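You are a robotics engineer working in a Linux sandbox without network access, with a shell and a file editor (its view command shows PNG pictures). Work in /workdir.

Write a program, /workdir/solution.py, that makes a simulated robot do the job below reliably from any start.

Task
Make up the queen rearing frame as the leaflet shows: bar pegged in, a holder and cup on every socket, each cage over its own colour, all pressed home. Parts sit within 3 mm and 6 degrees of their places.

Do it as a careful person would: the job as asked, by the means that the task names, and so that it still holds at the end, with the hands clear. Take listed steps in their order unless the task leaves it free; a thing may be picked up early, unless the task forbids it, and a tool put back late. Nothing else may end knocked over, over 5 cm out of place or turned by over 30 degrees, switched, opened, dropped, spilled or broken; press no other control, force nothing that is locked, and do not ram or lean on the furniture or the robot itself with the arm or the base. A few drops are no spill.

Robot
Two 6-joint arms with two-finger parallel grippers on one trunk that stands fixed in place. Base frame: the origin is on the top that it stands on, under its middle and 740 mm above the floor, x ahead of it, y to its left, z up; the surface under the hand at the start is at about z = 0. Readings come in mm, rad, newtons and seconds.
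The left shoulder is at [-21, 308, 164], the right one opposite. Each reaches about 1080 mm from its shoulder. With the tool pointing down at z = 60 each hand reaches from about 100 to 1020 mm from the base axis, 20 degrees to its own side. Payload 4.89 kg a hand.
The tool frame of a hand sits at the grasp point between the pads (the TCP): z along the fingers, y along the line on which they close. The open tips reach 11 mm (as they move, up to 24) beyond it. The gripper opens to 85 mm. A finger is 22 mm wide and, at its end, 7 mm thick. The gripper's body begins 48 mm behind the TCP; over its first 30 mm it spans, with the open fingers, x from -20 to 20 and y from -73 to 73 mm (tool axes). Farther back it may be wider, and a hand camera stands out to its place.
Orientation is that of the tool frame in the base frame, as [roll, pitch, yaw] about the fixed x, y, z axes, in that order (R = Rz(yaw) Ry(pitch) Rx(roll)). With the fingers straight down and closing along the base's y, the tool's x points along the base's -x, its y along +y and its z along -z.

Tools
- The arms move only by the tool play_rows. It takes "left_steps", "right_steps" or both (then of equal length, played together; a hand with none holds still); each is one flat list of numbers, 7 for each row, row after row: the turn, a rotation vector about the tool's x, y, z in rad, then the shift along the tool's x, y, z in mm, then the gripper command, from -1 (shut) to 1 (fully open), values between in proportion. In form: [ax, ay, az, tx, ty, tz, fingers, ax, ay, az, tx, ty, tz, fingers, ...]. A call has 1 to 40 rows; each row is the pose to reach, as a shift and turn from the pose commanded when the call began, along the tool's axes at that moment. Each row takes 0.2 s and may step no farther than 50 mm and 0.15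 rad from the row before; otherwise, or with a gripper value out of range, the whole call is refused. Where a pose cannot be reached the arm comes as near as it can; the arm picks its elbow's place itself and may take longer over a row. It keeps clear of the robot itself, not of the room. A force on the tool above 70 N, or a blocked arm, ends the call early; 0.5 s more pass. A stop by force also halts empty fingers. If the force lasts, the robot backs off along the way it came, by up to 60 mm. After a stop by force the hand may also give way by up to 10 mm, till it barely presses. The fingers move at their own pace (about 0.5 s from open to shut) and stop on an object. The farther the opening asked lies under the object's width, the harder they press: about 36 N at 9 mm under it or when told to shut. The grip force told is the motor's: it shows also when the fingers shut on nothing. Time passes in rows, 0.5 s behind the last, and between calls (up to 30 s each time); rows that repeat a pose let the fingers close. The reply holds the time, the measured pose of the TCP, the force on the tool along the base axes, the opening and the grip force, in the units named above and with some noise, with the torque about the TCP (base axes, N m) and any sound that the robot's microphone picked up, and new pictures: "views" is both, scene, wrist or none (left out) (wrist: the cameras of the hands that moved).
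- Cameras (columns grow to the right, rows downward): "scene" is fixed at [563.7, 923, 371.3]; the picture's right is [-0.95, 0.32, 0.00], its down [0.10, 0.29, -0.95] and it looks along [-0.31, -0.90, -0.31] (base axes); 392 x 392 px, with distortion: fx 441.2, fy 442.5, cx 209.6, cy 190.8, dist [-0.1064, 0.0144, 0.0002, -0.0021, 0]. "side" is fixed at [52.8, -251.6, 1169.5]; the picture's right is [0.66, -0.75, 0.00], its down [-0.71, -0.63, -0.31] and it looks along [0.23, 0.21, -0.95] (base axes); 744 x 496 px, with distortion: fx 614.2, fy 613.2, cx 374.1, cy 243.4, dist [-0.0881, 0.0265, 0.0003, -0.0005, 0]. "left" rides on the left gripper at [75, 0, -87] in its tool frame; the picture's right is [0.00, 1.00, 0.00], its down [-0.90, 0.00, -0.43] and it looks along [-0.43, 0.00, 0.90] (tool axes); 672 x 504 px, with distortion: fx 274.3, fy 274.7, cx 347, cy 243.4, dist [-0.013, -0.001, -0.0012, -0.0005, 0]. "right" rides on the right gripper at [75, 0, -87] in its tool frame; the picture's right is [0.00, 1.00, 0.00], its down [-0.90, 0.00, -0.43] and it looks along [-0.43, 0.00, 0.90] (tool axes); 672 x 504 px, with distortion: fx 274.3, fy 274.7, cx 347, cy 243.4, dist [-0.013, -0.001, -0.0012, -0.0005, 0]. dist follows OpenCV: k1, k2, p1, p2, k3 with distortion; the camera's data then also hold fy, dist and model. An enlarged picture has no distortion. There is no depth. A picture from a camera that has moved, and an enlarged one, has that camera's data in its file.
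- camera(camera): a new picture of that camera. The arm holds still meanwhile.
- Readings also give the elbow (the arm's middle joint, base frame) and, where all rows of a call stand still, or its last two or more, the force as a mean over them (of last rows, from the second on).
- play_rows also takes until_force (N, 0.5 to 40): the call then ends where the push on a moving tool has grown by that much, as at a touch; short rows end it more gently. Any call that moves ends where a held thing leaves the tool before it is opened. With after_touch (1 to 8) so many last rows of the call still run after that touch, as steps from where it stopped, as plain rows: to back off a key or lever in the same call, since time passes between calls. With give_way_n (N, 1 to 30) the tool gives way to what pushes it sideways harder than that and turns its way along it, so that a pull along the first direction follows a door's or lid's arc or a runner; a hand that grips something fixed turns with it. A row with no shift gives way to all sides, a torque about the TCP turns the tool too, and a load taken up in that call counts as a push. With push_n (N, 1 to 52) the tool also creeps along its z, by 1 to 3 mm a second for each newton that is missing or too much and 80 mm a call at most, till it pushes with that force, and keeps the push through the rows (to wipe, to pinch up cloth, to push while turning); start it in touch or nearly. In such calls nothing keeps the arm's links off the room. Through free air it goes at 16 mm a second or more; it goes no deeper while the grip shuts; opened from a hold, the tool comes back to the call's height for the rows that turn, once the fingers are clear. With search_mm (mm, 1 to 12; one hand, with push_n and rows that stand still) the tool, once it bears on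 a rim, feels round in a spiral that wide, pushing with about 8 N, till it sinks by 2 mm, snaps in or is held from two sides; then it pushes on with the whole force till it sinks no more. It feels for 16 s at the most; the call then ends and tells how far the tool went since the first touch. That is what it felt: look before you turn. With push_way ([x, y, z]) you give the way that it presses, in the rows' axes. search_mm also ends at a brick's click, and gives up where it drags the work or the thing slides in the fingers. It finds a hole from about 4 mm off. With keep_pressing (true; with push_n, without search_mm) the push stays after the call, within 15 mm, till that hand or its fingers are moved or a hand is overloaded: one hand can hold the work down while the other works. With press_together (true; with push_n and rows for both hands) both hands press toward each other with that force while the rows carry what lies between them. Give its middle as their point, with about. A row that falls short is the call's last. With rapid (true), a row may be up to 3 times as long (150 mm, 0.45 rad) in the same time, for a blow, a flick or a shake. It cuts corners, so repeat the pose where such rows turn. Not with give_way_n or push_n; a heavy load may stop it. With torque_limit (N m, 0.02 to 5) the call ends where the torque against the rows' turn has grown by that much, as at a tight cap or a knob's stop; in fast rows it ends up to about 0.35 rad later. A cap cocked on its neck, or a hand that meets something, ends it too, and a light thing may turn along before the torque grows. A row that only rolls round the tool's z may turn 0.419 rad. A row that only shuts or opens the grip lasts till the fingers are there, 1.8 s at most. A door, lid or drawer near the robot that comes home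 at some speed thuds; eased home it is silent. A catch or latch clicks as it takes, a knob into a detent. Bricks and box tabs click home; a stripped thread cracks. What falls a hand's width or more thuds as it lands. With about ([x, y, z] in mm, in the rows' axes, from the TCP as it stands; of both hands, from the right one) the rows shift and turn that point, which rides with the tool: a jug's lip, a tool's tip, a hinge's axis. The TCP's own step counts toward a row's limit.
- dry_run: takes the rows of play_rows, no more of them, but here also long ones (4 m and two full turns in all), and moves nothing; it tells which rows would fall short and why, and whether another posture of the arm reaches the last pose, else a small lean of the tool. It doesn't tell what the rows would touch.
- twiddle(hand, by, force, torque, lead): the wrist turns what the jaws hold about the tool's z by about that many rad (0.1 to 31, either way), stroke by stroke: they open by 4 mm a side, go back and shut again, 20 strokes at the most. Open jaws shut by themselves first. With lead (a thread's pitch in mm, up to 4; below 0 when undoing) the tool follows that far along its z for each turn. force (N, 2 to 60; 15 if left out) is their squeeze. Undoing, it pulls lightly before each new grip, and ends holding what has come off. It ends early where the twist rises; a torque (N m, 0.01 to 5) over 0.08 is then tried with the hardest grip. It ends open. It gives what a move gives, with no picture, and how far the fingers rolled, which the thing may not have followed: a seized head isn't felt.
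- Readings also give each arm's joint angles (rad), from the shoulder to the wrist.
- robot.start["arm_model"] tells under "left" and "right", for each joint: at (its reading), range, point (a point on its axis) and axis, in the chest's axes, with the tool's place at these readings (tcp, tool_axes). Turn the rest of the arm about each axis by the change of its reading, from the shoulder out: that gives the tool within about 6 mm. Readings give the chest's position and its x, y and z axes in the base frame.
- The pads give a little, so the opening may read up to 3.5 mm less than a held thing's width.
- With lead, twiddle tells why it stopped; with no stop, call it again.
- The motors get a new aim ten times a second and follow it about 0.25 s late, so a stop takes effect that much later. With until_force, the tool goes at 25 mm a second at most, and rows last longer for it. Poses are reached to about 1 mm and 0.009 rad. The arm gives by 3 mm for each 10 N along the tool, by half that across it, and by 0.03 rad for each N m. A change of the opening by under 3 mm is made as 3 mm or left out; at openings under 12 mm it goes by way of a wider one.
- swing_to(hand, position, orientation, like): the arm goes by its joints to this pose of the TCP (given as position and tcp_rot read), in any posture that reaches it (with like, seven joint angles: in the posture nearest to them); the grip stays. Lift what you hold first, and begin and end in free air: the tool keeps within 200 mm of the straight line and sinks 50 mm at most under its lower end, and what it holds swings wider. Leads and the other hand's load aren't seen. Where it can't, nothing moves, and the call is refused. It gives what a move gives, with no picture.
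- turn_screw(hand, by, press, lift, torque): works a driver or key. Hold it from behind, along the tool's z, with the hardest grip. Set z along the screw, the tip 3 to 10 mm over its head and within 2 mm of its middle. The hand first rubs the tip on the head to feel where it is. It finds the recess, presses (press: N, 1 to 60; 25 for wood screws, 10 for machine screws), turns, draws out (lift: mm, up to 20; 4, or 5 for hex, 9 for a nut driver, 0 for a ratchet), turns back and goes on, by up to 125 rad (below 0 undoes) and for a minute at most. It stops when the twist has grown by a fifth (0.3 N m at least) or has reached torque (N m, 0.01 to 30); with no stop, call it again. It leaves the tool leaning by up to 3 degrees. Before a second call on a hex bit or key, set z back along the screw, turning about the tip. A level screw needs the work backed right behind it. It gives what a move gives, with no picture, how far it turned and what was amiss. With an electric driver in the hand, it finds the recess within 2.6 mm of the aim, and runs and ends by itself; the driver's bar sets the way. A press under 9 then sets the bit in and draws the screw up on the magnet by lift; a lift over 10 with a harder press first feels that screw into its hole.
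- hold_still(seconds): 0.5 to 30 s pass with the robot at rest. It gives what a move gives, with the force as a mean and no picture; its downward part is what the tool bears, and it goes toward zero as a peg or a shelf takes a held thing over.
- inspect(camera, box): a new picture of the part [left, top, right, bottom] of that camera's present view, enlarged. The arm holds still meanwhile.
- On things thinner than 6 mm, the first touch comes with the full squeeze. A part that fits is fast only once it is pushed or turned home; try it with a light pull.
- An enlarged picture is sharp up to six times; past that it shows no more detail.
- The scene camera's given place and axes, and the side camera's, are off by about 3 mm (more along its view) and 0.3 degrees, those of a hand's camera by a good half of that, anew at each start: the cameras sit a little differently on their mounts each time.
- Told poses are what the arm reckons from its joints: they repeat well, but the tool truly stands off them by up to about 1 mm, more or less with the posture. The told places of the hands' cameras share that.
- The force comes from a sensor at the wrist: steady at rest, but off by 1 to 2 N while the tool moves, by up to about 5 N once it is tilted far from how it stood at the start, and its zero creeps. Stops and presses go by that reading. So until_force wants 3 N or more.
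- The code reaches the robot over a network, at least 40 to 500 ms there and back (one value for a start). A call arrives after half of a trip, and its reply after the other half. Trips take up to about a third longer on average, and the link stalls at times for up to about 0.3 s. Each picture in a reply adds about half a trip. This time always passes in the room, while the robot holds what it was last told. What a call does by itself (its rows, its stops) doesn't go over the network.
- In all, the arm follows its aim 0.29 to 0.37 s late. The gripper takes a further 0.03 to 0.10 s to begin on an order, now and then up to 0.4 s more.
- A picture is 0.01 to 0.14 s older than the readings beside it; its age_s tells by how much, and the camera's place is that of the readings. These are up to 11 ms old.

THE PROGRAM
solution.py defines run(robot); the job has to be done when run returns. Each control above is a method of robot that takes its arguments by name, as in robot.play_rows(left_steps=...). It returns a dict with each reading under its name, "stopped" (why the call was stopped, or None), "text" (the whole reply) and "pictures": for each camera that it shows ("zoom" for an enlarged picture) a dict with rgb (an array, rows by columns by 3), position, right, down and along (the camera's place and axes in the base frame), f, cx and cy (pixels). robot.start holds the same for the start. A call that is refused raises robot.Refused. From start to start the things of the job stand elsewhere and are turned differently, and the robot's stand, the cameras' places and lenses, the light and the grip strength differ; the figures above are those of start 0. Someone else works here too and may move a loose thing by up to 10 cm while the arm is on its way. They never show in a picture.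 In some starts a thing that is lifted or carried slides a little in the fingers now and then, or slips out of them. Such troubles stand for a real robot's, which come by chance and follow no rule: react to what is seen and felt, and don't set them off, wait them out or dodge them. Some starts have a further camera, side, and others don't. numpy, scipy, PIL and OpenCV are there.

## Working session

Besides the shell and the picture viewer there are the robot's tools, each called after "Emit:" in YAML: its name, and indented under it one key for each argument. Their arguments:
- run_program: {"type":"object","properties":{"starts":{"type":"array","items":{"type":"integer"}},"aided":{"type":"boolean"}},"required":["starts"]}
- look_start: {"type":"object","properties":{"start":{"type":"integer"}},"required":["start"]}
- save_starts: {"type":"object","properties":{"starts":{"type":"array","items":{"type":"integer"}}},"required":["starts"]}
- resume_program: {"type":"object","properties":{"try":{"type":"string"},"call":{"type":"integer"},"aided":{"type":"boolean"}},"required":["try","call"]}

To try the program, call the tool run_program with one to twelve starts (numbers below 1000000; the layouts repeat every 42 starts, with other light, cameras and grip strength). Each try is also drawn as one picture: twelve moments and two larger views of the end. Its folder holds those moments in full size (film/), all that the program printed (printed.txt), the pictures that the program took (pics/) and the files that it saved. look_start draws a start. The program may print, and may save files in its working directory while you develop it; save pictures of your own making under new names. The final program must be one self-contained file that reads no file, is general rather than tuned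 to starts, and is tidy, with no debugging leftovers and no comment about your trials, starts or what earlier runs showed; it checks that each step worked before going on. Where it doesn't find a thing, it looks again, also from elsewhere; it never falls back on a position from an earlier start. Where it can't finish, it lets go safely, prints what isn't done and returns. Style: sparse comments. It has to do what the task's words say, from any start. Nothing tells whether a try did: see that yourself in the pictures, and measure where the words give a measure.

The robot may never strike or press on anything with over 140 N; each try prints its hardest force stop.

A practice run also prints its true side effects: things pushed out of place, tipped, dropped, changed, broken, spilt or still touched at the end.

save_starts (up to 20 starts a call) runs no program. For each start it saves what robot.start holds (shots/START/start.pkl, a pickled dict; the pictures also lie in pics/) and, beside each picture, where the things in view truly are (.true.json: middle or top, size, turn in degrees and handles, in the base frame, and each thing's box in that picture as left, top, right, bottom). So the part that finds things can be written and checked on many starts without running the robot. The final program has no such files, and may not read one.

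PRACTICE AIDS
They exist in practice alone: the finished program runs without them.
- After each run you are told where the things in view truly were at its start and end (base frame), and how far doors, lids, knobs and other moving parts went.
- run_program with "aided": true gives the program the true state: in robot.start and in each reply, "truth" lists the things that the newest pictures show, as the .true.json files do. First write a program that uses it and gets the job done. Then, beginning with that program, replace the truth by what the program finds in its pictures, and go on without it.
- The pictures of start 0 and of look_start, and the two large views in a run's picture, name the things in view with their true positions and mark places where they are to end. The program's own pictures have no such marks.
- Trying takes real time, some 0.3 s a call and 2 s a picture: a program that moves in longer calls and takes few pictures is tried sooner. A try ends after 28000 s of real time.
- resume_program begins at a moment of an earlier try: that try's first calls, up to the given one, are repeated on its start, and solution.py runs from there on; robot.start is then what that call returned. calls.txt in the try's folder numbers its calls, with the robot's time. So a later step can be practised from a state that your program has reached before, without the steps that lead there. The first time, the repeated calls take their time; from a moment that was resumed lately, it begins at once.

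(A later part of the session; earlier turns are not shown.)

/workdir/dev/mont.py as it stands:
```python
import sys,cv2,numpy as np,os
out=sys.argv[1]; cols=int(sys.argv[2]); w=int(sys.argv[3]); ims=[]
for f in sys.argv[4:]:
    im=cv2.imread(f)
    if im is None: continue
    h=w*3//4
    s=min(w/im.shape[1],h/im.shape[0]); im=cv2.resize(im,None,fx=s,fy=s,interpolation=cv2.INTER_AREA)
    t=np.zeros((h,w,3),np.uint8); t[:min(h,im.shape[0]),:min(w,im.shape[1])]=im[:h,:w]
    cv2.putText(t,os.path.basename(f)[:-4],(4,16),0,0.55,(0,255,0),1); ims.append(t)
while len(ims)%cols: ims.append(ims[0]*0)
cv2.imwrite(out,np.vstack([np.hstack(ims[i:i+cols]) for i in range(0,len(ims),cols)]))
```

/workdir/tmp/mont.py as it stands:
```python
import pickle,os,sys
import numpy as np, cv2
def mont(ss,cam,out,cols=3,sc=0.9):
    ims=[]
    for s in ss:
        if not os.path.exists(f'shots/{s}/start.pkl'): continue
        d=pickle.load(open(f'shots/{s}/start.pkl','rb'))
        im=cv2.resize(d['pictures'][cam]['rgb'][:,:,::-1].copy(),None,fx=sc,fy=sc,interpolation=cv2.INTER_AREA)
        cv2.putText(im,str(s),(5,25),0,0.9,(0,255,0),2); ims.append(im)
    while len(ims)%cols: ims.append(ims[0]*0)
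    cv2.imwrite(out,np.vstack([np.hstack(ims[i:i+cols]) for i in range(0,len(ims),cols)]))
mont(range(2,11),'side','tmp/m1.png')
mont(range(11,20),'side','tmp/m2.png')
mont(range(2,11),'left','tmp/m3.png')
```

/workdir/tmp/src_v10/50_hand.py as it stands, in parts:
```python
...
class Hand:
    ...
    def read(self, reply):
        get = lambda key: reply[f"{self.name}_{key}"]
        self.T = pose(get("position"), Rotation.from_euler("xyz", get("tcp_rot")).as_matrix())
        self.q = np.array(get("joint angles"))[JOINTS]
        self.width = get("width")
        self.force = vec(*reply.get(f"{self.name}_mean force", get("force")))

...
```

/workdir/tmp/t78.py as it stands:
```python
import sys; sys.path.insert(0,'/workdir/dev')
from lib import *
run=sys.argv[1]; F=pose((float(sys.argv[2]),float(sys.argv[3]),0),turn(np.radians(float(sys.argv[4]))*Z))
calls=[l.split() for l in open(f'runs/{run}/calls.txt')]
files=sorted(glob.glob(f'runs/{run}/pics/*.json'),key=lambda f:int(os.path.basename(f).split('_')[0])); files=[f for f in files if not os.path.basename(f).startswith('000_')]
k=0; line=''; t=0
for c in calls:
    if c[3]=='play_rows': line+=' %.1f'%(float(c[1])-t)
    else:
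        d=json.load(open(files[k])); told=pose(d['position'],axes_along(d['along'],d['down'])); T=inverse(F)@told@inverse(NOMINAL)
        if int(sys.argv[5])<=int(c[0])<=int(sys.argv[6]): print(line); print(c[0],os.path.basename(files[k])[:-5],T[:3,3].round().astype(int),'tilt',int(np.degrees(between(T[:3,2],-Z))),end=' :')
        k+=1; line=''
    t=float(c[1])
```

View /workdir/tmp/e66a.png

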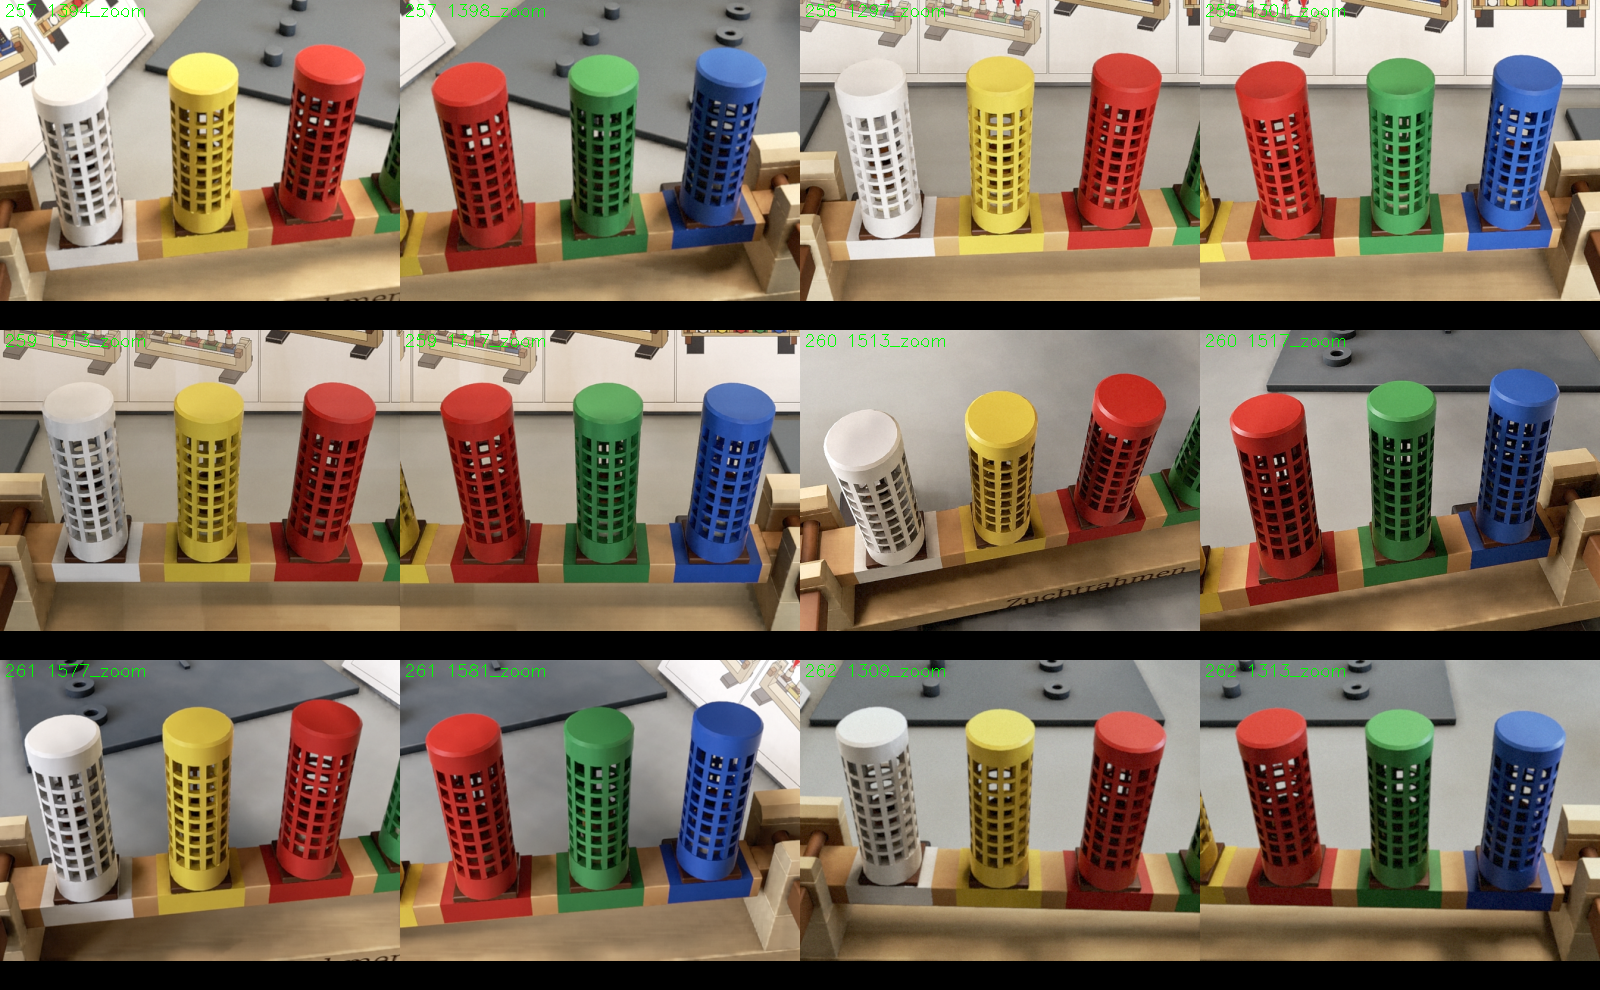

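View /workdir/tmp/e66b.png

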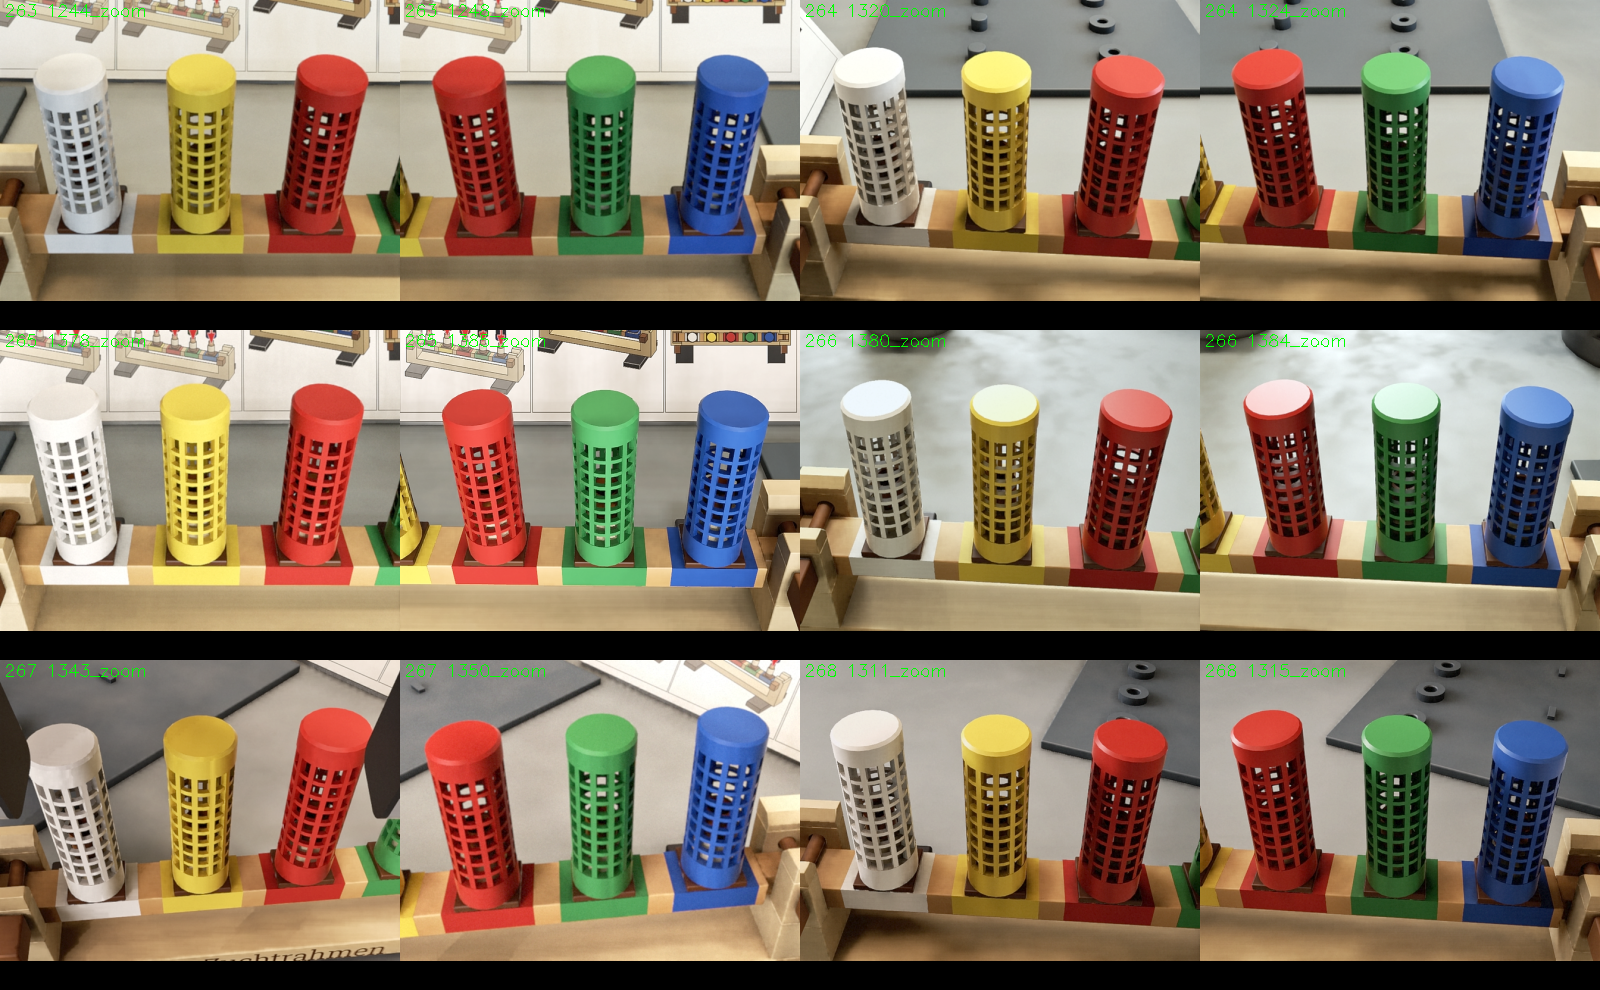

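View /workdir/tmp/e66p.png

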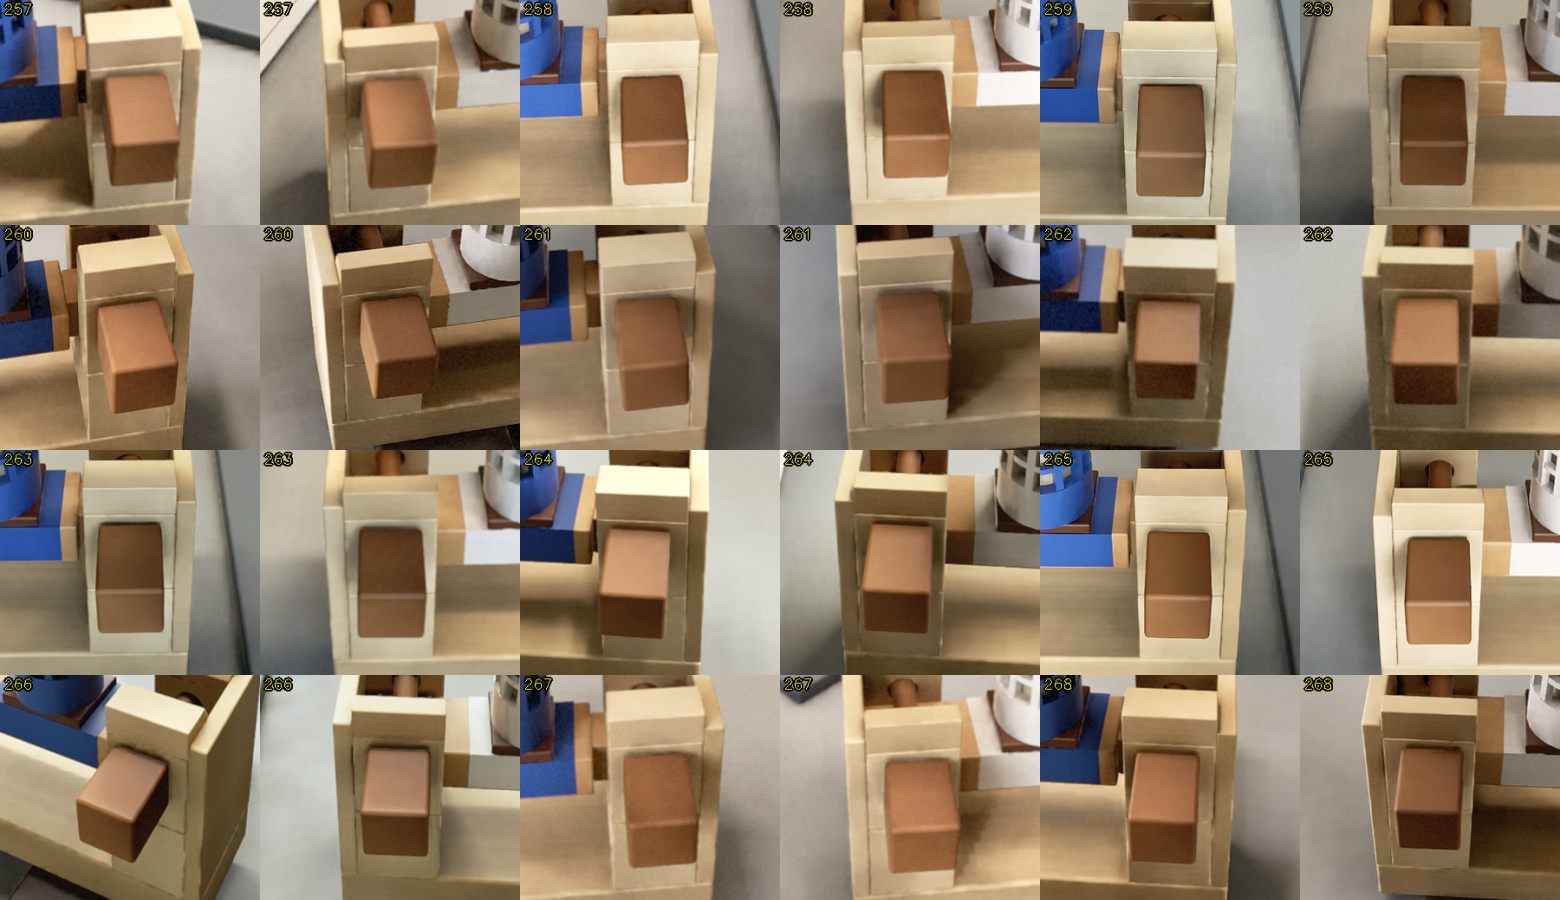

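```bash
cd /workdir && sed -n 1212,1262p runs/066_start260/calls.txt | cut -c1-260; cat src/50_hand.py
```

```text
1212 2336.0 s play_rows
1213 2336.1 s inspect
1214 2336.3 s camera
1215 2342.6 s play_rows
1216 2343.9 s play_rows
1217 2345.1 s play_rows
1218 2345.2 s inspect
1219 2347.0 s play_rows
1220 2348.2 s play_rows
1221 2349.4 s play_rows
1222 2350.8 s play_rows
1223 2353.2 s play_rows
1224 2354.8 s play_rows
1225 2356.4 s play_rows
1226 2358.2 s play_rows
1227 2358.3 s inspect
1228 2389.5 s play_rows
1229 2390.7 s play_rows
1230 2391.9 s play_rows
1231 2393.3 s play_rows
1232 2395.1 s play_rows
1233 2396.7 s play_rows
1234 2398.3 s play_rows
1235 2399.8 s play_rows
1236 2401.4 s play_rows
1237 2403.0 s play_rows
1238 2404.6 s play_rows
1239 2406.2 s play_rows
1240 2407.9 s play_rows
1241 2409.5 s play_rows
1242 2411.1 s play_rows
1243 2412.6 s play_rows
1244 2414.8 s play_rows
1245 2414.9 s inspect
1246 2446.1 s play_rows
1247 2447.3 s play_rows
1248 2448.5 s play_rows
1249 2450.1 s play_rows
1250 2451.4 s play_rows
1251 2453.0 s play_rows
1252 2454.6 s play_rows
1253 2456.2 s play_rows
1254 2457.8 s play_rows
1255 2459.2 s play_rows
1256 2459.3 s inspect
1257 2490.5 s play_rows
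1258 2491.7 s play_rows
1259 2492.9 s play_rows
1260 2494.3 s play_rows
1261 2495.8 s play_rows
1262 2497.4 s play_rows
STIFFNESS = 2.4  # N for each mm that the arm is aimed into something


class Setback(Exception):
    """A step did not work; the job looks again and goes on from what it finds."""


class FrameLost(Setback):
    pass


class Touched(Setback):
    pass


class PartLost(Setback):
    def __init__(self, part, why="is not where it was"):
        super().__init__(f"the {part} {why}")
        self.part = part


class Hand:
    """One arm: its readings, its moves and its camera."""

    def __init__(self, robot, name, scene):
        self.robot, self.name, self.scene, self.other = robot, name, scene, None
        self.limb = Limb(robot.start["arm_model"][name], vec(*robot.start["chest position"]))
        self.side = self.limb.mirror[1, 1]
        self.read(robot.start)
        self.opening = round(self.width)
        self.lens = robot.camera(camera=name)["pictures"][name]
        self.camera = inverse(self.T) @ View(self.lens).told
        self.mount = np.eye(4)
        self.held = self.hold = self.grasp = None
        self.snapped, self.barred = False, []
        self.foot = carry(self.limb.mirror, self.limb.shoulder)[:2]
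        scene.feet.append(self.foot)
        self.home = self.limb.joints(pose((340, 640 * self.side, 330), DOWN))

    def call(self, control, **arguments):
        try:
            reply = getattr(self.robot, control)(**arguments)
        except self.robot.Refused as refusal:
            raise Setback(f"refused: {refusal}") from None
        self.snapped |= "snap" in str(reply.get("heard"))
        return reply

    def read(self, reply):
        get = lambda key: reply[f"{self.name}_{key}"]
        self.T = pose(get("position"), Rotation.from_euler("xyz", get("tcp_rot")).as_matrix())
        self.q = np.array(get("joint angles"))[JOINTS]
        self.width = get("width")
        self.force = vec(*reply.get(f"{self.name}_mean force", get("force")))

    def play(self, poses, opening=None, **options):
        """Goes through the poses, as far as the arm follows them. Tells why the robot stopped early, if it did."""
        self.opening = self.opening if opening is None else opening
        while poses:
            n = next((i for i, T in enumerate(poses) if i == 40 or apart(self.T, T)[1] > 2.9), len(poses))
            back, fingers = inverse(self.T), np.clip(self.opening / 42.5 - 1, -1, 1)
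            steps = [float(v) for T in poses[:n] for v in (*rotvec(back @ T), *(back @ T)[:3, 3], fingers)]
            reply = self.call("play_rows", **{f"{self.name}_steps": steps}, **options)
            self.read(reply)
            self.other.read(reply)
            if self.held and self.width < self.grasp.width - 2.5:
                raise Setback(f"the {self.held} is not in the fingers")
            if reply["stopped"]:
                log("      stopped:", reply["stopped"][:70], self.T[:3, 3], self.force)
                return reply["stopped"]
            poses = poses[n:] if apart(self.T, poses[n - 1])[0] < 4 else []
        return None

    def steps(self, goal, pace=40.0, start=None):
        start = self.T if start is None else start
        way, angle = apart(start, goal)
        n = int(max(way / pace, angle / min(0.12, pace / 150))) + 1
        return [blend(start, goal, (i + 1) / n) for i in range(n)]

    def line(self, goal, pace=40.0, **options):
        return self.play(self.steps(goal, pace) + [goal], **options)

    def approach(self, goal, pace=5.0):
        """Goes straight to a pose close to other things, and stops at a touch."""
        touched = self.line(goal, pace, until_force=7)
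        for _ in range(2):
            way, angle = apart(self.T, goal)
            if way < (2 if touched else 5) and (way > 0.35 or angle > 0.004):
                self.line(goal, 5)
        if apart(self.T, goal)[0] > 2:
            log("      short", goal[:3, 3], self.T[:3, 3], self.q, self.force)
            self.bar(goal)
            raise Touched(f"the {self.name} hand met something") if touched else Setback(f"the {self.name} hand fell short")

    def rest(self, opening=None):
        self.play([self.T] * 3, opening)
        return self.force

    def nudge(self, by):
        return self.play([shifted(self.T, by * share) for share in (0.5, 1, 1, 1)])

    def push(self, way, reach, limit, zero, step=3.0, drift=np.inf):
        """Pushes on till the tool has gone reach, bears limit N, has felt a snap or has yielded drift sideways; then eases off.

        zero is the force in free air. Gives where the tool stood under the load, and that load.
        """
        start, stopped = self.T[:3, 3], False
        for _ in range(30):
            force, place = self.force - zero, self.T[:3, 3]
            left, load = reach - (place - start) @ way, -force @ way
            log("      push", round(left, 1), force, self.width, "SNAP" * self.snapped)
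            if stopped or left < 0.3 or load > limit or self.snapped and load > 8 or norm(np.cross(place - start, way)) > drift:
                break
            on = min(step, max(1.0, (limit - load) / STIFFNESS + 0.5 + (load < 1) * step), left + 0.3 + 0.3 * max(load, 0))
            stopped = self.nudge(on * way + 0.15 * (force + load * way))
        if norm(force) > 2:
            self.nudge(0.85 * force / STIFFNESS if load > 5 else 0.2 * force)
        return place, load

    def posture(self, T):
        """The joint angles for a tool pose, or None if it is out of reach or like one that the arm has failed to reach."""
        q = self.limb.joints(T)
        return None if q is None or any(np.abs(q - bad).max() < 0.15 for bad in self.barred) else q

    def bar(self, T):
        self.barred += [q for q in [self.limb.joints(T)] if q is not None]

    def arm_room(self, q, T, obstacles, other=None):
        """The room left round the arm and the body of the hand."""
        upper, fore, wrist = self.limb.balls(q)
        hand = placed(T, BODY_BALLS)
        outer = np.vstack([wrist + (0, 0, 0, 9), hand, placed(T, FINGER_ZONE)])
        theirs = self.other.bulk(tuple(self.other.home if other is None else other))
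        return min(obstacles.room(hand), obstacles.room(np.vstack([fore, wrist])) - 15, gap(outer, upper) - 16,
                   gap(hand, fore) - 15, gap(np.vstack([upper, fore, outer]), theirs) - 15)

    @functools.lru_cache(8)
    def bulk(self, q):
        T = self.limb.tool(q)
        return np.vstack(self.limb.balls(q) + [placed(T, BODY_BALLS), placed(T, grid((0,), (-45, 45), (-40, 0), 35))])

    def travel_room(self, q, obstacles, other=None):
        T = self.limb.tool(q)
        tips = placed(T, finger_balls(round(self.opening))[::3])
        if self.held:
            tips = np.vstack([tips, placed(T @ self.hold, self.held.balls())])
        return min(self.arm_room(q, T, obstacles, other) + 8, obstacles.room(tips), tips[:, 2].min() - 25)

    def postures(self, a, b):
        return np.linspace(a, b, 2 + int(np.abs(b - a).max() / 0.03))

    def route(self, goal, extra, clearance):
        """Postures that lead to the posture goal, clear of everything, by way of some usual and some extra stops."""
        obstacles, ends = self.scene.obstacles(without=[self.held]), [self.q, goal]
        stops = [shifted(self.limb.tool(q), rise * Z) for q in ends for rise in (50, 120, 220)]
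        stops += [pose((x, y * self.side, 330), turn(yaw * Z) @ DOWN)
                  for x, y in ((450, 0), (450, 300), (400, 550)) for yaw in (-2.2, 0, 2.2)]
        nodes = ends + [q for q in map(self.posture, stops) if q is not None]
        scatter = np.random.default_rng(0).normal(0, 0.3, (extra, 6))
        nodes += [q for q in scatter + np.resize(ends, (extra, 6))
                  if self.limb.joints(self.limb.tool(q)) is not None and self.travel_room(q, obstacles, self.other.q) > clearance]
        spare = [self.travel_room(q, obstacles, self.other.q) for q in ends]

        def free(a, b):
            for q in self.postures(a, b)[2::3]:
                need = min([clearance] + [s - 2 + 1.4 * clearance * np.abs(q - e).max() for s, e in zip(spare, ends)])
                if self.travel_room(q, obstacles, self.other.q) < need:
                    return False
            return True

        cost = lambda a, b: 0.1 + norm((a - b) * (2, 2, 1.5, 1, 1, 0.7))
        queue, reached = [(0.0, 0.0, [0])], set()
        while queue:
            _, gone, path = heapq.heappop(queue)
            here = nodes[path[-1]]
            if path[-1] in reached or len(path) > 1 and not free(nodes[path[-2]], here):
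                continue
            if path[-1] == 1:
                return [nodes[i] for i in path]
            reached.add(path[-1])
            for i, q in enumerate(nodes):
                if i not in reached:
                    heapq.heappush(queue, (gone + cost(here, q) + cost(q, goal), gone + cost(here, q), path + [i]))
        return None

    def set_fingers(self, opening):
        """Opens or shuts the empty fingers, higher up if they have no room for that here."""
        if opening == self.opening:
            return
        sweep = np.vstack([finger_balls(round(width)) for width in np.linspace(self.opening, opening, 6)])
        for _ in range(3):
            if self.scene.obstacles().room(placed(self.T, sweep)) < 9:
                log("      rise")
                self.line(shifted(self.T, 20 * upward(self.T)), 10)
        self.rest(opening)

    def way_to(self, goal):
        """Tool poses, a row apart, along a free way to the goal."""
        q = self.limb.joints(goal)
        route = q is not None and (self.route(q, 0, 18) or self.route(q, 60, 14) or self.route(q, 120, 8))
        if not route:
            self.bar(goal)
            raise Setback(f"no free way for the {self.name} arm")
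        fine = [self.limb.tool(p) for a, b in zip(route, route[1:]) for p in self.postures(a, b)]
        poses = [self.T]
        for T, after in zip(fine, fine[1:]):
            way, angle = apart(poses[-1], after)
            if way > 45 or angle > 0.135:
                poses.append(T)
        return poses[1:] + self.steps(goal, start=poses[-1]) + [goal]

    def travel(self, goal, opening=None):
        """Takes the tool to a pose in free air, by a planned way."""
        if opening is not None:
            self.set_fingers(opening)
        for _ in range(3):
            if stopped := self.play(self.way_to(goal)):
                raise Setback(f"the {self.name} arm did not arrive: {stopped}")
            if apart(self.T, goal)[0] > 1.5:
                self.rest()
            way, angle = apart(self.T, goal)
            if way < 5 and angle < 0.03:
                return
            log("      short", goal[:3, 3], self.T[:3, 3], self.q)
        self.bar(goal)
        raise Setback(f"the {self.name} arm fell short")

    @property
    def parked(self):
        return np.abs(self.q - self.home).max() < 0.05

    def park(self):
        if not self.parked:
            self.travel(self.limb.tool(self.home))

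    def view(self, point=None, span=0.0, box=None):
        """A picture that shows span mm round the point, or the given part of the camera's field, or all of it."""
        height, width = self.lens["rgb"].shape[:2]
        if point is not None:
            local = carry(inverse(self.T @ self.camera), point)
            half = np.clip(span / 2 * self.lens["f"] / local[2], width / 12, width / 2) * vec(1, height / width)
            middle = vec(self.lens["cx"], self.lens["cy"]) + self.lens["f"] * local[:2] / local[2]
            middle = np.clip(middle, half, (width, height) - half)
            box = np.r_[middle - half, middle + half].clip(0, (width, height) * 2)
        if box is None:
            picture = self.call("camera", camera=self.name)["pictures"][self.name]
        else:
            picture = self.call("inspect", camera=self.name, box=[float(v) for v in box])["pictures"]["zoom"]
        robot = self.limb.balls(self.q)[:2] + [self.other.bulk(tuple(self.other.q)), rod((0, 0, 20), (-100, 0, 500), 48)]
        robot = np.vstack(robot + [rod((*foot, 0), (*foot, 140), 66) for foot in self.scene.feet])
        return View(picture, self.T, self.mount, [(hand_shape(self.width), self.T)], robot)

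    def viewpoint(self, point, slant, azimuth=None, distance=185.0):
        """A tool pose from which the camera has a clear sight of the point, near to the wished slant and azimuth."""
        obstacles, options = self.scene.obstacles(without=[self.held]), []
        for a, less, lean, more in itertools.product(np.arange(-np.pi, np.pi, np.pi / 8), (0, 0.25, 0.5), (-0.2, -0.6, 0.15), (0, 45, 110)):
            off = abs(slant - less)
            R = turn(a * Z) @ turn(-(off + lean) * Y) @ DOWN
            eye = point - (distance + more) * (np.sin(off) * heading(a) - np.cos(off) * Z)
            T = pose(eye - R @ self.camera[:3, 3], R)
            q = self.posture(T)
            if q is not None:
                wish = 0 if azimuth is None else 6 * abs(wrap(a - azimuth))
                options.append((norm((q - self.q) * (1, 1, 1, 1, 1, 0.6)) + wish + 10 * less + 2 * abs(lean + 0.2) + more / 25, T, q, eye))
        round_it = point + 12 * np.array([X, -X, Y, -Y, Z])
        hidden = lambda shape, P, eye: shape.hides(carry(inverse(P), round_it), carry(inverse(P), eye)).any()
        screens = [(shape, P) for shape, P in self.scene.fixed() if not hidden(shape, P, point + 200 * Z)]
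        assembly, back = self.scene.assembly(), inverse(self.scene.frame)
        covered = lambda eye: point[2] < RAIL_TOP and assembly.hides(carry(back, [point]), carry(back, eye))[0]
        for _, T, q, eye in sorted(options, key=lambda option: option[0] + 20 * covered(option[3])):
            if not any(hidden(shape, P, eye) for shape, P in screens) and self.travel_room(q, obstacles) > 20:
                return T
        return None
```

```bash
cd /workdir && cat src/55_plan.py; sed -n 1,8p src/45_scene.py; grep -n -i -A12 "^def .*\(holder\|cage\|cup\)\|^HOLDER\|^CAGE\|^CUP\|^SHAPES" src/20_shapes.py | head -70
```

```text
# Where the pads may take a part: the stretch along its axis, the best point and length of contact, and its width.
# Flat sides can also be taken on a line that lies higher than the axis by rise.
Grip = collections.namedtuple("Grip", "low high best enough width rise", defaults=[0])
GRIPS = {"bar": Grip(-70, 70, 0, 20, 20.0), "peg": Grip(41, 59, 52, 12, 14.0), "holder": Grip(6.8, 19.8, 14, 9, 16.0),
         "cup": Grip(7, 17, 12.5, 7, 11.6), "cage": Grip(0, 66, 48, 18, 23.5)}
STEMS = {"peg": Grip(8, 38, 30, 14, 6.0), "holder": Grip(1, 6.8, 4, 5, 10.0), "cup": Grip(1, 7, 4, 5, 8.0)}
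PITCHES = np.radians([0, 15, 30, 38, 45, 52, 60, 75, 90, 105, 120, 135, 150, 165, 180])
ALL_ROUND = np.linspace(-np.pi, np.pi, 24, endpoint=False)
SQUEEZE = {"bar": 12, "peg": 12, "holder": 12, "cup": 4, "cage": 4}
LEEWAY = 3.5  # how far each finger opens to let go


class Grasp:
    """A tool pose at a part, the part's pose in the tool, its width there and how far the fingers open beforehand."""

    def __init__(self, T, part_pose, width, opening, cost, short, cramped):
        self.T, self.hold, self.width, self.opening = T, inverse(T) @ part_pose, width, opening
        self.cost, self.short, self.up = cost, short, -T[:3, 2] if cramped else upward(T)


def upward(T):
    """The steepest way up that keeps a part between the fingers."""
    return unit(Z - T[:3, 1] * T[2, 1])


def spins(kind):
    return {"bar": [0], "peg": ALL_ROUND[::6]}.get(kind, ALL_ROUND)


def grip_axes(part, for_moving):
    """Poses whose z is a line that the pads can take, with the fingers closing along y: (pose, grip, cost)."""
    T, grip = part.T, GRIPS[part.kind]
    if part.kind == "bar":
        grips = [(grip, 0)] + [(Grip(x - 12, x + 12, x, 20, 20.0, 7), 3 + abs(x) / 20) for x in SOCKETS[1:4]]
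        ways = [(T @ pose((0, 0, 6), axes_along(X, -Y)), grip, cost) for grip, cost in grips]
        return ways + [(T @ pose((0, 0, 11), axes_along(X, way)), Grip(-8, 8, 0, 16, SOCKET_TOP, 3), 0) for way in (Z, -Z)] * for_moving
    if part.kind == "peg":
        grips = [(grip, 0), (grip._replace(rise=4), 4)] + [(STEMS["peg"], 3)] * for_moving
        return [(T @ pose(axes=turn(spin * Z)), grip, cost) for spin in spins("peg") for grip, cost in grips]
    A = pose(T[:3, 3], axes_along(T[:3, 2], np.cross(T[:3, 2], Z)))
    if abs(T[2, 2]) > 0.8:
        return [(A @ pose(axes=turn(spin * Z)), grip, 0) for spin in ALL_ROUND]
    ways = [(A @ pose(axes=turn(roll * Z)), grip, 6 * abs(roll)) for roll in (0, -0.17, 0.17, -0.35, 0.35)]
    if for_moving:
        reach = RADIUS[part.kind] * 0.45
        ways.append((A @ pose((0, 0, LENGTH[part.kind] / 2), axes_along(-Y, Z)), Grip(-reach, reach, 0, 2 * reach, LENGTH[part.kind]), 1.5))
        ways += [(A, STEMS[part.kind], 5)] if part.kind in STEMS else []
    return ways


@functools.lru_cache(None)
def tip_places(grip, pitch):
    """Places of the fingertips at which the pads hold the line well, and the cost of each."""
    low, high, best, enough, _, rise = grip
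    ahead, across = vec(-np.sin(pitch), 0, -np.cos(pitch)), vec(np.cos(pitch), 0, -np.sin(pitch))
    along = np.arange(max(low - 8, best - 50), min(high + 12, best + 50), max(1.5, (high - low) / 16))
    tips = np.array([(x, 0, z) for x in np.arange(-10, 9, 1.0) for z in along])
    line = np.arange(low + 0.25, high, 0.5)
    offsets = line[:, None] * Z - tips[:, None]
    depth, aside = -offsets @ ahead, np.abs(offsets @ across)
    held = (depth > 0.7) & (depth < 28) & (aside < 10.3)
    count = held.sum(1).clip(1)
    contact, middle, aside = count / 2, (held * line).sum(1) / count, (held * aside).sum(1) / count
    cost = 10 * (1 - contact / enough).clip(0) + 3 * np.abs(middle - best) / (high - low) * (1 + 3 * (low < -50)) + 0.05 * aside
    cost += 0.5 * (5 - (held * depth).max(1)).clip(0) + 0.05 * ((held * depth).max(1) - 14).clip(0)
    keep = contact >= 0.55 * enough
    return tips[keep] + rise * X, cost[keep]


def tightness(room):
    return np.where(room < 0.7, np.inf, 2.5 * (2.2 - room).clip(0))


def finger_sweep(width, opening):
    return np.vstack([finger_balls(opening), finger_balls(width)[finger_balls(width)[:, 2] > tip_reach(width) - 8]])


class Planner:
    """Finds ways to take a part and to bring it to its seat, or else to a free place on the table."""

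    def __init__(self, scene, part, allowance=0.0):
        self.scene, self.part, self.obstacles = scene, part, scene.obstacles(without=[part])
        self.assembly, self.picks, self.allowance = scene.assembly(), {}, allowance

    def finger_cost(self, T, width, opening, shifts=np.zeros((1, 3))):
        balls = placed(T, finger_sweep(width, opening))
        tips = balls[finger_sweep(width, opening)[:, 2] > tip_reach(width) - 8][::3]
        cost = tightness(self.obstacles.rooms(tips, shifts, 2.5) + self.allowance)
        free = np.isfinite(cost)
        if free.any():
            cost[free] = tightness(self.obstacles.rooms(balls, shifts[free], 2.5) + self.allowance)
        return cost

    def seat_cost(self, seat, hold, width, shifts):
        """What the fingers' room at the seat costs for each shift of the hold, and how far short of home they must stop."""
        home, out = self.scene.frame @ seat.T, self.scene.frame[:3, :3] @ seat.out
        costs, shorts, stops = [], [], (0, 2.0) if seat.kind in ("holder", "cup") else [0]
        for spin, short in itertools.product(ALL_ROUND[::6] if seat.kind != "bar" else [0], stops):
            P = shifted(home @ pose(axes=turn(spin * Z)), short * out)
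            if (P @ hold)[2, 2] < -0.3:
                costs.append(self.finger_cost(P @ hold, width, width + 2 * LEEWAY, shifts @ P[:3, :3].T) + short)
                shorts.append(short)
        return (np.min(costs, 0), np.take(shorts, np.argmin(costs, 0))) if costs else (np.full(len(shifts), np.inf),) * 2

    def grasps(self, seat=None):
        """The grasps for which the fingers have room, best first. With a seat, they must have room there too."""
        found, at_seat = [], {}
        cramped = min(norm(self.part.middle[:2] - foot) for foot in self.scene.feet) < 165
        for (A, grip, extra), pitch in itertools.product(grip_axes(self.part, seat is None), PITCHES):
            width = grip.width
            T = A @ pose(axes=axes_along((-np.sin(pitch), 0, -np.cos(pitch)) * np.ones(3), Y)) @ pose(-tip_reach(width) * Z)
            tips, costs = tip_places(grip, pitch)
            tilt, shifts, shorts = between(T[:3, 2], -Z), tips @ A[:3, :3].T, np.zeros(len(tips))
            if tilt > 1.1 or not len(tips):
                continue
            spun = A if between(A[:3, 2], self.part.T[:3, 2]) < 0.1 else self.part.T
            if seat:
                if (grip, pitch) not in at_seat:
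                    at_seat[grip, pitch] = self.seat_cost(seat, inverse(spun) @ T, width, shifts @ spun[:3, :3])
                costs, shorts = costs + at_seat[grip, pitch][0], at_seat[grip, pitch][1]
            if grip in STEMS.values():
                head = Obstacles([max(self.part.solids(), key=lambda solid: solid[1][0])])
                costs = costs + tightness(head.rooms(placed(T, finger_balls(width)), shifts, 2.5))
            usable = np.flatnonzero(np.isfinite(costs))
            for margin, toll in ((4.5, 0), (3.0, 0.8), (1.8, 2.5)) if len(usable) else ():
                total = costs[usable] + self.finger_cost(T, width, width + 2 * margin, shifts[usable])
                i = usable[total.argmin()]
                if np.isfinite(total.min()):
                    cost = total.min() + toll + extra + 1.2 * tilt ** 2
                    found += [Grasp(shifted(T, shifts[i]) @ side, spun, width, width + 2 * margin, cost, shorts[i], cramped)
                              for side in (np.eye(4), FLIP)]
                    if total.min() < costs.min() + 0.8:
                        break
        return sorted(found, key=lambda grasp: grasp.cost)

    def arm_cost(self, hand, poses):
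        """What it costs a hand to reach these poses, one after the other."""
        qs = [hand.posture(T) for T in poses]
        if any(q is None for q in qs) or np.ptp(qs, axis=0).max() > 1.5:
            return np.inf
        room = min(hand.arm_room(q, T, self.obstacles) for q, T in zip(qs, poses))
        twist, bend = abs(qs[0][5]), abs(qs[0][4] - np.pi / 2)
        return np.inf if room < 2 else 0.25 * max(12 - room, 0) + 0.5 * max(twist - 2.4, 0) + 2 * max(bend - 0.7, 0)

    def pick_cost(self, hand, grasp):
        if (hand, grasp) not in self.picks:
            cost = self.arm_cost(hand, [grasp.T, shifted(grasp.T, 75 * grasp.up)])
            self.picks[hand, grasp] = cost + norm(grasp.T[:2, 3] - hand.foot) / 600
        return self.picks[hand, grasp]

    def placing(self, hand, hold, width, goal, out=Z, depth=0.0, floor=-np.inf):
        """The best tool pose that brings the held part to a goal, spun about its axis as need be, and its cost.

        Where the fingers would touch the floor first, the part is let go a little higher.
        """
        best, back, fingers = (np.inf, None), inverse(self.scene.frame), finger_sweep(width, width + 2 * LEEWAY)
        tools = [goal @ pose(axes=turn(spin * Z)) @ inverse(hold) for spin in spins(self.part.kind)]
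        for T in sorted(tools, key=lambda T: T[2, 2]):
            drop = max(floor + 1.5 - (placed(T, fingers) @ (0, 0, 1, -1)).min(), 0)
            cost, T = 1.2 * between(T[:3, 2], -Z) ** 2 + 0.5 * drop, shifted(T, drop * Z)
            q = hand.posture(T) if T[2, 2] < -0.3 and drop < 9 and cost < best[0] else None
            if q is None:
                continue
            entry = shifted(T, (depth + 5) * out)
            cost += 0.1 * norm(q - hand.home) + self.finger_cost(T, width, width + 2 * LEEWAY, np.outer((0, depth / 2, depth), out)).max()
            cost += 2 * self.assembly.hides(carry(back, [goal[:3, 3] + (depth + 1) * out]), carry(back @ entry, hand.camera[:3, 3]))[0]
            if cost < best[0]:
                best = min(best, (cost + self.arm_cost(hand, [T, entry, shifted(entry, 45 * Z)]), T), key=lambda option: option[0])
        return best

    def seating(self, hand, hold, grasp, seat):
        out = self.scene.frame[:3, :3] @ seat.out
        return self.placing(hand, hold, grasp.width, shifted(self.scene.frame @ seat.T, grasp.short * out), out, seat.depth - grasp.short)

    def pressing(self, hand, top):
        """A tool pose with the shut fingertips on this point."""
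        tools = [pose(top + tip_reach(0) * Z, turn(yaw * Z) @ DOWN) for yaw in ALL_ROUND]
        tools = [(T, norm(q - hand.q)) for T in tools if (q := hand.posture(T)) is not None]
        for T, _ in sorted(tools, key=lambda tool: tool[1]):
            if self.obstacles.room(placed(T, finger_balls(0))) > 2 and self.arm_cost(hand, [T, shifted(T, 40 * Z)]) < 1:
                return T
        return None

    def cheapest(self, hands, grasps, delivery):
        """The least cost of picking and delivering, with the hand and the grasp for that."""
        least, best, known = np.inf, (None, None), {}
        for grasp, hand in itertools.product(grasps, hands):
            if grasp.cost + 1.2 > least:
                break
            cost, key = grasp.cost + self.pick_cost(hand, grasp), (hand, *np.round(grasp.hold[:3, 2:], 1).flat)
            if cost < least:
                if key not in known:
                    known[key] = delivery(hand, grasp)[0]
                if cost + known[key] < least:
                    least, best = cost + known[key], (hand, grasp)
        return least, *best

    def direct(self, hands, seat):
        """The cost, hand and grasp of bringing the part straight to its seat."""
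        return self.cheapest(hands, self.grasps(seat), lambda hand, grasp: self.seating(hand, grasp.hold, grasp, seat))

    def taking(self, hands, seat=None, twist=0 * Z):
        """The cost, hand and grasp of just taking hold of the part, which may be in its seat, and twisting it."""
        twisting = lambda hand, grasp: (self.arm_cost(hand, [turned(grasp.T, twist, self.part.middle)]) if twist.any() else 0, None)
        return self.cheapest(hands, self.grasps(seat), twisting)

    def free_spots(self):
        """A few level places with room round them, best first. The bar is only turned over where it lies."""
        scene, found = self.scene, []
        if self.part.kind == "bar":
            return [self.part.middle - 10 * Z + by * self.part.T[:3, 2] for by in (0, 20, -20) if self.part.T[2, 2] < 0.7]
        spots = [carry(scene.bench, (x, y, 0)) for x in range(-180, 121, 20) for y in range(-460, 461, 20)]
        even = lambda p: all(scene.level(p + 35 * way) == scene.level(p) for way in (X, -X, Y, -Y))
        reach = lambda p: min(norm(p[:2] - foot) for foot in scene.feet)
        spots = [p * (1, 1, 0) + scene.level(p) * Z for p in spots if even(p)]
        spots.sort(key=lambda p: 0.3 * norm(p - self.part.middle) + abs(reach(p) - 440) + 2 * max(250 - p[0], 0))
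        for radius, p in itertools.product((110, 60), spots):
            if all(norm(p - other) > 90 for other in found) and self.obstacles.room(np.array([[*p + (radius + 1) * Z, radius]])) > 0.9:
                found.append(p)
        return found[:4]

    def resting_goals(self, spot):
        """Poses to leave the part in at a spot. A bar on its side is rolled so far that it falls upright."""
        kind, now = self.part.kind, self.part.T[:3, :3]
        if kind == "bar":
            return [shifted(laid(kind, turn(roll * np.cross(now[:, 2], Z)) @ now), spot) for roll in (1.0, 0.85)]
        homeward = bearing(min((foot - spot[:2] for foot in self.scene.feet), key=norm))
        turns = np.array([0, 1, -1, 4, 3, -3, 2, -2]) * np.pi / 4
        axes = [np.eye(3)] * (kind == "cup") + [axes_along(heading(homeward + by), heading(homeward + by + np.pi / 2)) for by in turns]
        axes += [turn(by * Z) @ now for by in turns[:3]]
        return [shifted(laid(kind, R), spot) for R in axes]

    def staging(self, hands, seat):
        """The cost, hand and grasp of moving the part to where it is easier to take, and the tool's pose there."""
        grasps, before, best = self.grasps(), self.part.T, (np.inf, None, None, None)
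        for spot in self.free_spots() if grasps else ():
            for goal in self.resting_goals(spot):
                laying = lambda hand, grasp: self.placing(hand, grasp.hold, grasp.width, goal, floor=spot[2])
                cost, hand, grasp = self.cheapest(hands, grasps, laying)
                if cost + 3 < best[0]:
                    self.part.T = goal
                    onward = min(Planner(self.scene, self.part).direct(hands, seat)[0], 30)
                    self.part.T = before
                    best = min(best, (cost + onward, hand, grasp, laying(hand, grasp)[1]), key=lambda plan: plan[0])
                    if onward < 7:
                        return best
        return best
LENGTH = {"peg": 59.0, "holder": 21.0, "cup": 17.0, "cage": 68.0}
RADIUS = {"peg": 7.0, "holder": 8.0, "cup": 6.0, "cage": 11.8}
# What a patch of each colour may be, and the least area that it has then.
TINTS = {"blue": (["cage"], 350), "green": (["cage"], 350), "red": (["cage"], 350), "yellow": (["cage"], 350),
         "orange": (["cup", "peg"], 35), "white": (["holder", "cage"], 70)}
# Each part on a socket: the height of its lower end over the bar's underside, and how far it goes in.
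STACK = ("holder", 15.2, 6.8), ("cup", 29.2, 7.0), ("cage", 15.0, 31.3)
FLIP = pose(axes=turn(np.pi * Z))
210:def make_holder():
211-    s = Shape(0.8)
212-    s.lathe([(0, 4.0), (1.5, 5.0), (6.8, 5.0)])
213-    s.lathe([(6.8, 8.0), (19.8, 8.0), (21, 7.15)])
214-    for z, r in ((0, 4.0), (6.8, 8.0), (21, 7.15), (21, 5.15)):
215-        s.circle((0, 0, z), r)
216-    return s
217-
218-
219:def make_cup():
220-    s = Shape(0.7)
221-    s.lathe([(0, 3.0), (1.4, 4.0), (7, 4.0)])
222-    s.lathe([(7, 5.8), (17.1, 5.8)])
223-    for z, r in ((0, 3.0), (7, 5.8), (17.1, 5.8), (17.1, 4.5)):
224-        s.circle((0, 0, z), r)
225-    return s
226-
227-
228:def make_cage():
229-    s = Shape(1.2)
230-    s.lathe([(0, 11.75), (11.1, 11.75)])
231-    s.lathe([(11.1, 11.5), (59.9, 11.5)])
232-    s.lathe([(59.9, 11.75), (66.5, 11.75), (68, 10.7)])
233-    for z, r in ((0, 11.75), (0, 9.8), (68, 10.7)):
234-        s.circle((0, 0, z), r)
235-    for z in (11.1, 59.9):
236-        s.circle((0, 0, z), 11.75, pitch=0.6)
237-    return s
238-
239-
240-MATS = make_mat([(-90, 12.5, 14)], (-40, 40)), make_mat([(-60, 12, 14), (50, 7.2, 18)])
--
243:SHAPES = {"frame": FRAME, "bar": BAR, "peg": make_peg(), "holder": make_holder(), "cup": make_cup(), "cage": make_cage()}
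244-
245-
```

```bash
cd /workdir && cat > tmp/t80.py <<'EOF'
import glob,re,numpy as np,collections
num=r'-?\d+\.?\d*(?:e-?\d+)?'
rows=[]
for f in sorted(glob.glob('runs/*/printed.txt')):
    run=int(f.split('/')[1][:3])
    if run<35: continue
    L=open(f).read().splitlines()
    cur=None
    for i,l in enumerate(L):
        if ' pick ' in l:
            cur=None
            if 'cage' in l:
                m=re.search(r'tool \[(.*?)\] hold \[(.*?)\] \[(.*?)\]',l)
                if m:
                    t,h,p=[np.array([float(x) for x in re.findall(num,g)]) for g in m.groups()]
                    cur=dict(f=f.split('/')[1],t=t,h=h,p=p,plugs=[],side=0,line=i); rows.append(cur)
        elif cur and ' plug ' in l:
            cur['plugs'].append([float(x) for x in re.findall(num,l.split('plug')[1])])
        elif cur and 'PRESS' in l: cur=None
c=collections.defaultdict(list)
for r in rows:
    if r['plugs']:
        ang=round(np.degrees(np.arctan2(r['h'][0],-r['h'][2])))
        c[ang].append(r)
for a in sorted(c):
    rs=c[a]
    lat=[np.hypot(*r['plugs'][0][:2]) for r in rs]
    print(a,len(rs),'retries',[(r['f'],r['line'],len(r['plugs'])) for r in rs if len(r['plugs'])>1],'lat',np.round(np.percentile(lat,[50,90,100]),2), 'pick tilts',collections.Counter(round(np.degrees(np.arccos(min(1,-r['t'][2])))/5)*5 for r in rs))
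EOF
python3 tmp/t80.py; cat dev/fresh.py; ls dev | tr '\n' ' '; cat build.sh
```

```text
def fresh(robot,n):
    job=Job(robot); sc=job.scene; mv=sc.move_frame
    def first(T):
        mv(T); sc.move_frame=mv
        for s in sc.seats[:n]: p=sc.filling(s); sc.parts.append(p); sc.fill(s,p)
    sc.move_frame=first; job.survey()
    return job
def do(job,seats):
    for seat in seats:
        while not seat.part and seat.tries<TRIES:
            seat.tries+=1; log('SEAT',seat.name,seat.tries)
            try: job.serve(seat)
            except Setback as e: log('SETBACK',e); print(e); job.recover(e)
base0.py e1.py e10.py e11.py e12.py e2.py e3.py e4.py e40.py e41.py e42.py e43.py e44.py e45.py e46.py e47.py e48.py e49.py e5.py e50.py e51.py e52.py e6.py e7.py e8.py e9.py ecommon.py ed.py endpegs.py endviews.py fresh.py l.sh lib.py lint.py log.py mont.py rec.py rect.py restore.py resume.py show.py spy.py sum.py #!/bin/bash
# build.sh dev|final
cd /workdir
python3 - "$@" <<'PY'
import glob,re,sys
s="\n\n\n".join(open(f).read().strip("\n") for f in sorted(glob.glob('src/*.py')))+"\n"
if sys.argv[1]=='dev': s+=open('dev/log.py').read()+"".join(open(f).read() for f in sys.argv[2:])
else:
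    s="".join(l for l in s.splitlines(True) if not re.match(r'\s*(log|keep)\(',l))
open('solution.py','w').write(s); compile(s,'solution.py','exec')
PY
```

```bash
cd /workdir && ls runs/066_start260/pics | awk -F_ '$1>=1270 && $1<=1345' | grep png | tr '\n' ' '; python3 dev/mont.py tmp/m260.png 3 520 runs/066_start260/pics/{1284,1293,1311,1323}_zoom.png $(ls runs/066_start260/pics/127[6-9]*.png runs/066_start260/pics/1280*.png 2>/dev/null); python3 tmp/t78.py 066_start260 256 -13 11 1200 1230
```

```text
1270_zoom.png 1279_zoom.png 1280_left.png 1284_zoom.png 1293_zoom.png 1311_zoom.png 1323_zoom.png  11.0 1.4 1.8 5.5
1200 1266_zoom [166 144  87] tilt 30 : 2.9 1.2 1.1
1204 1270_zoom [166 144  42] tilt 30 : 2.7 1.2 1.3 1.6 1.4 1.8 6.4 2.3
1213 1279_zoom [-53  15 202] tilt 59 :
1214 1280_left [-53  15 202] tilt 59 : 6.3 1.3 1.2
1218 1284_zoom [-53  14 157] tilt 59 : 1.8 1.2 1.2 1.4 2.4 1.6 1.6 1.8
1227 1293_zoom [-53  14 156] tilt 59 :
```

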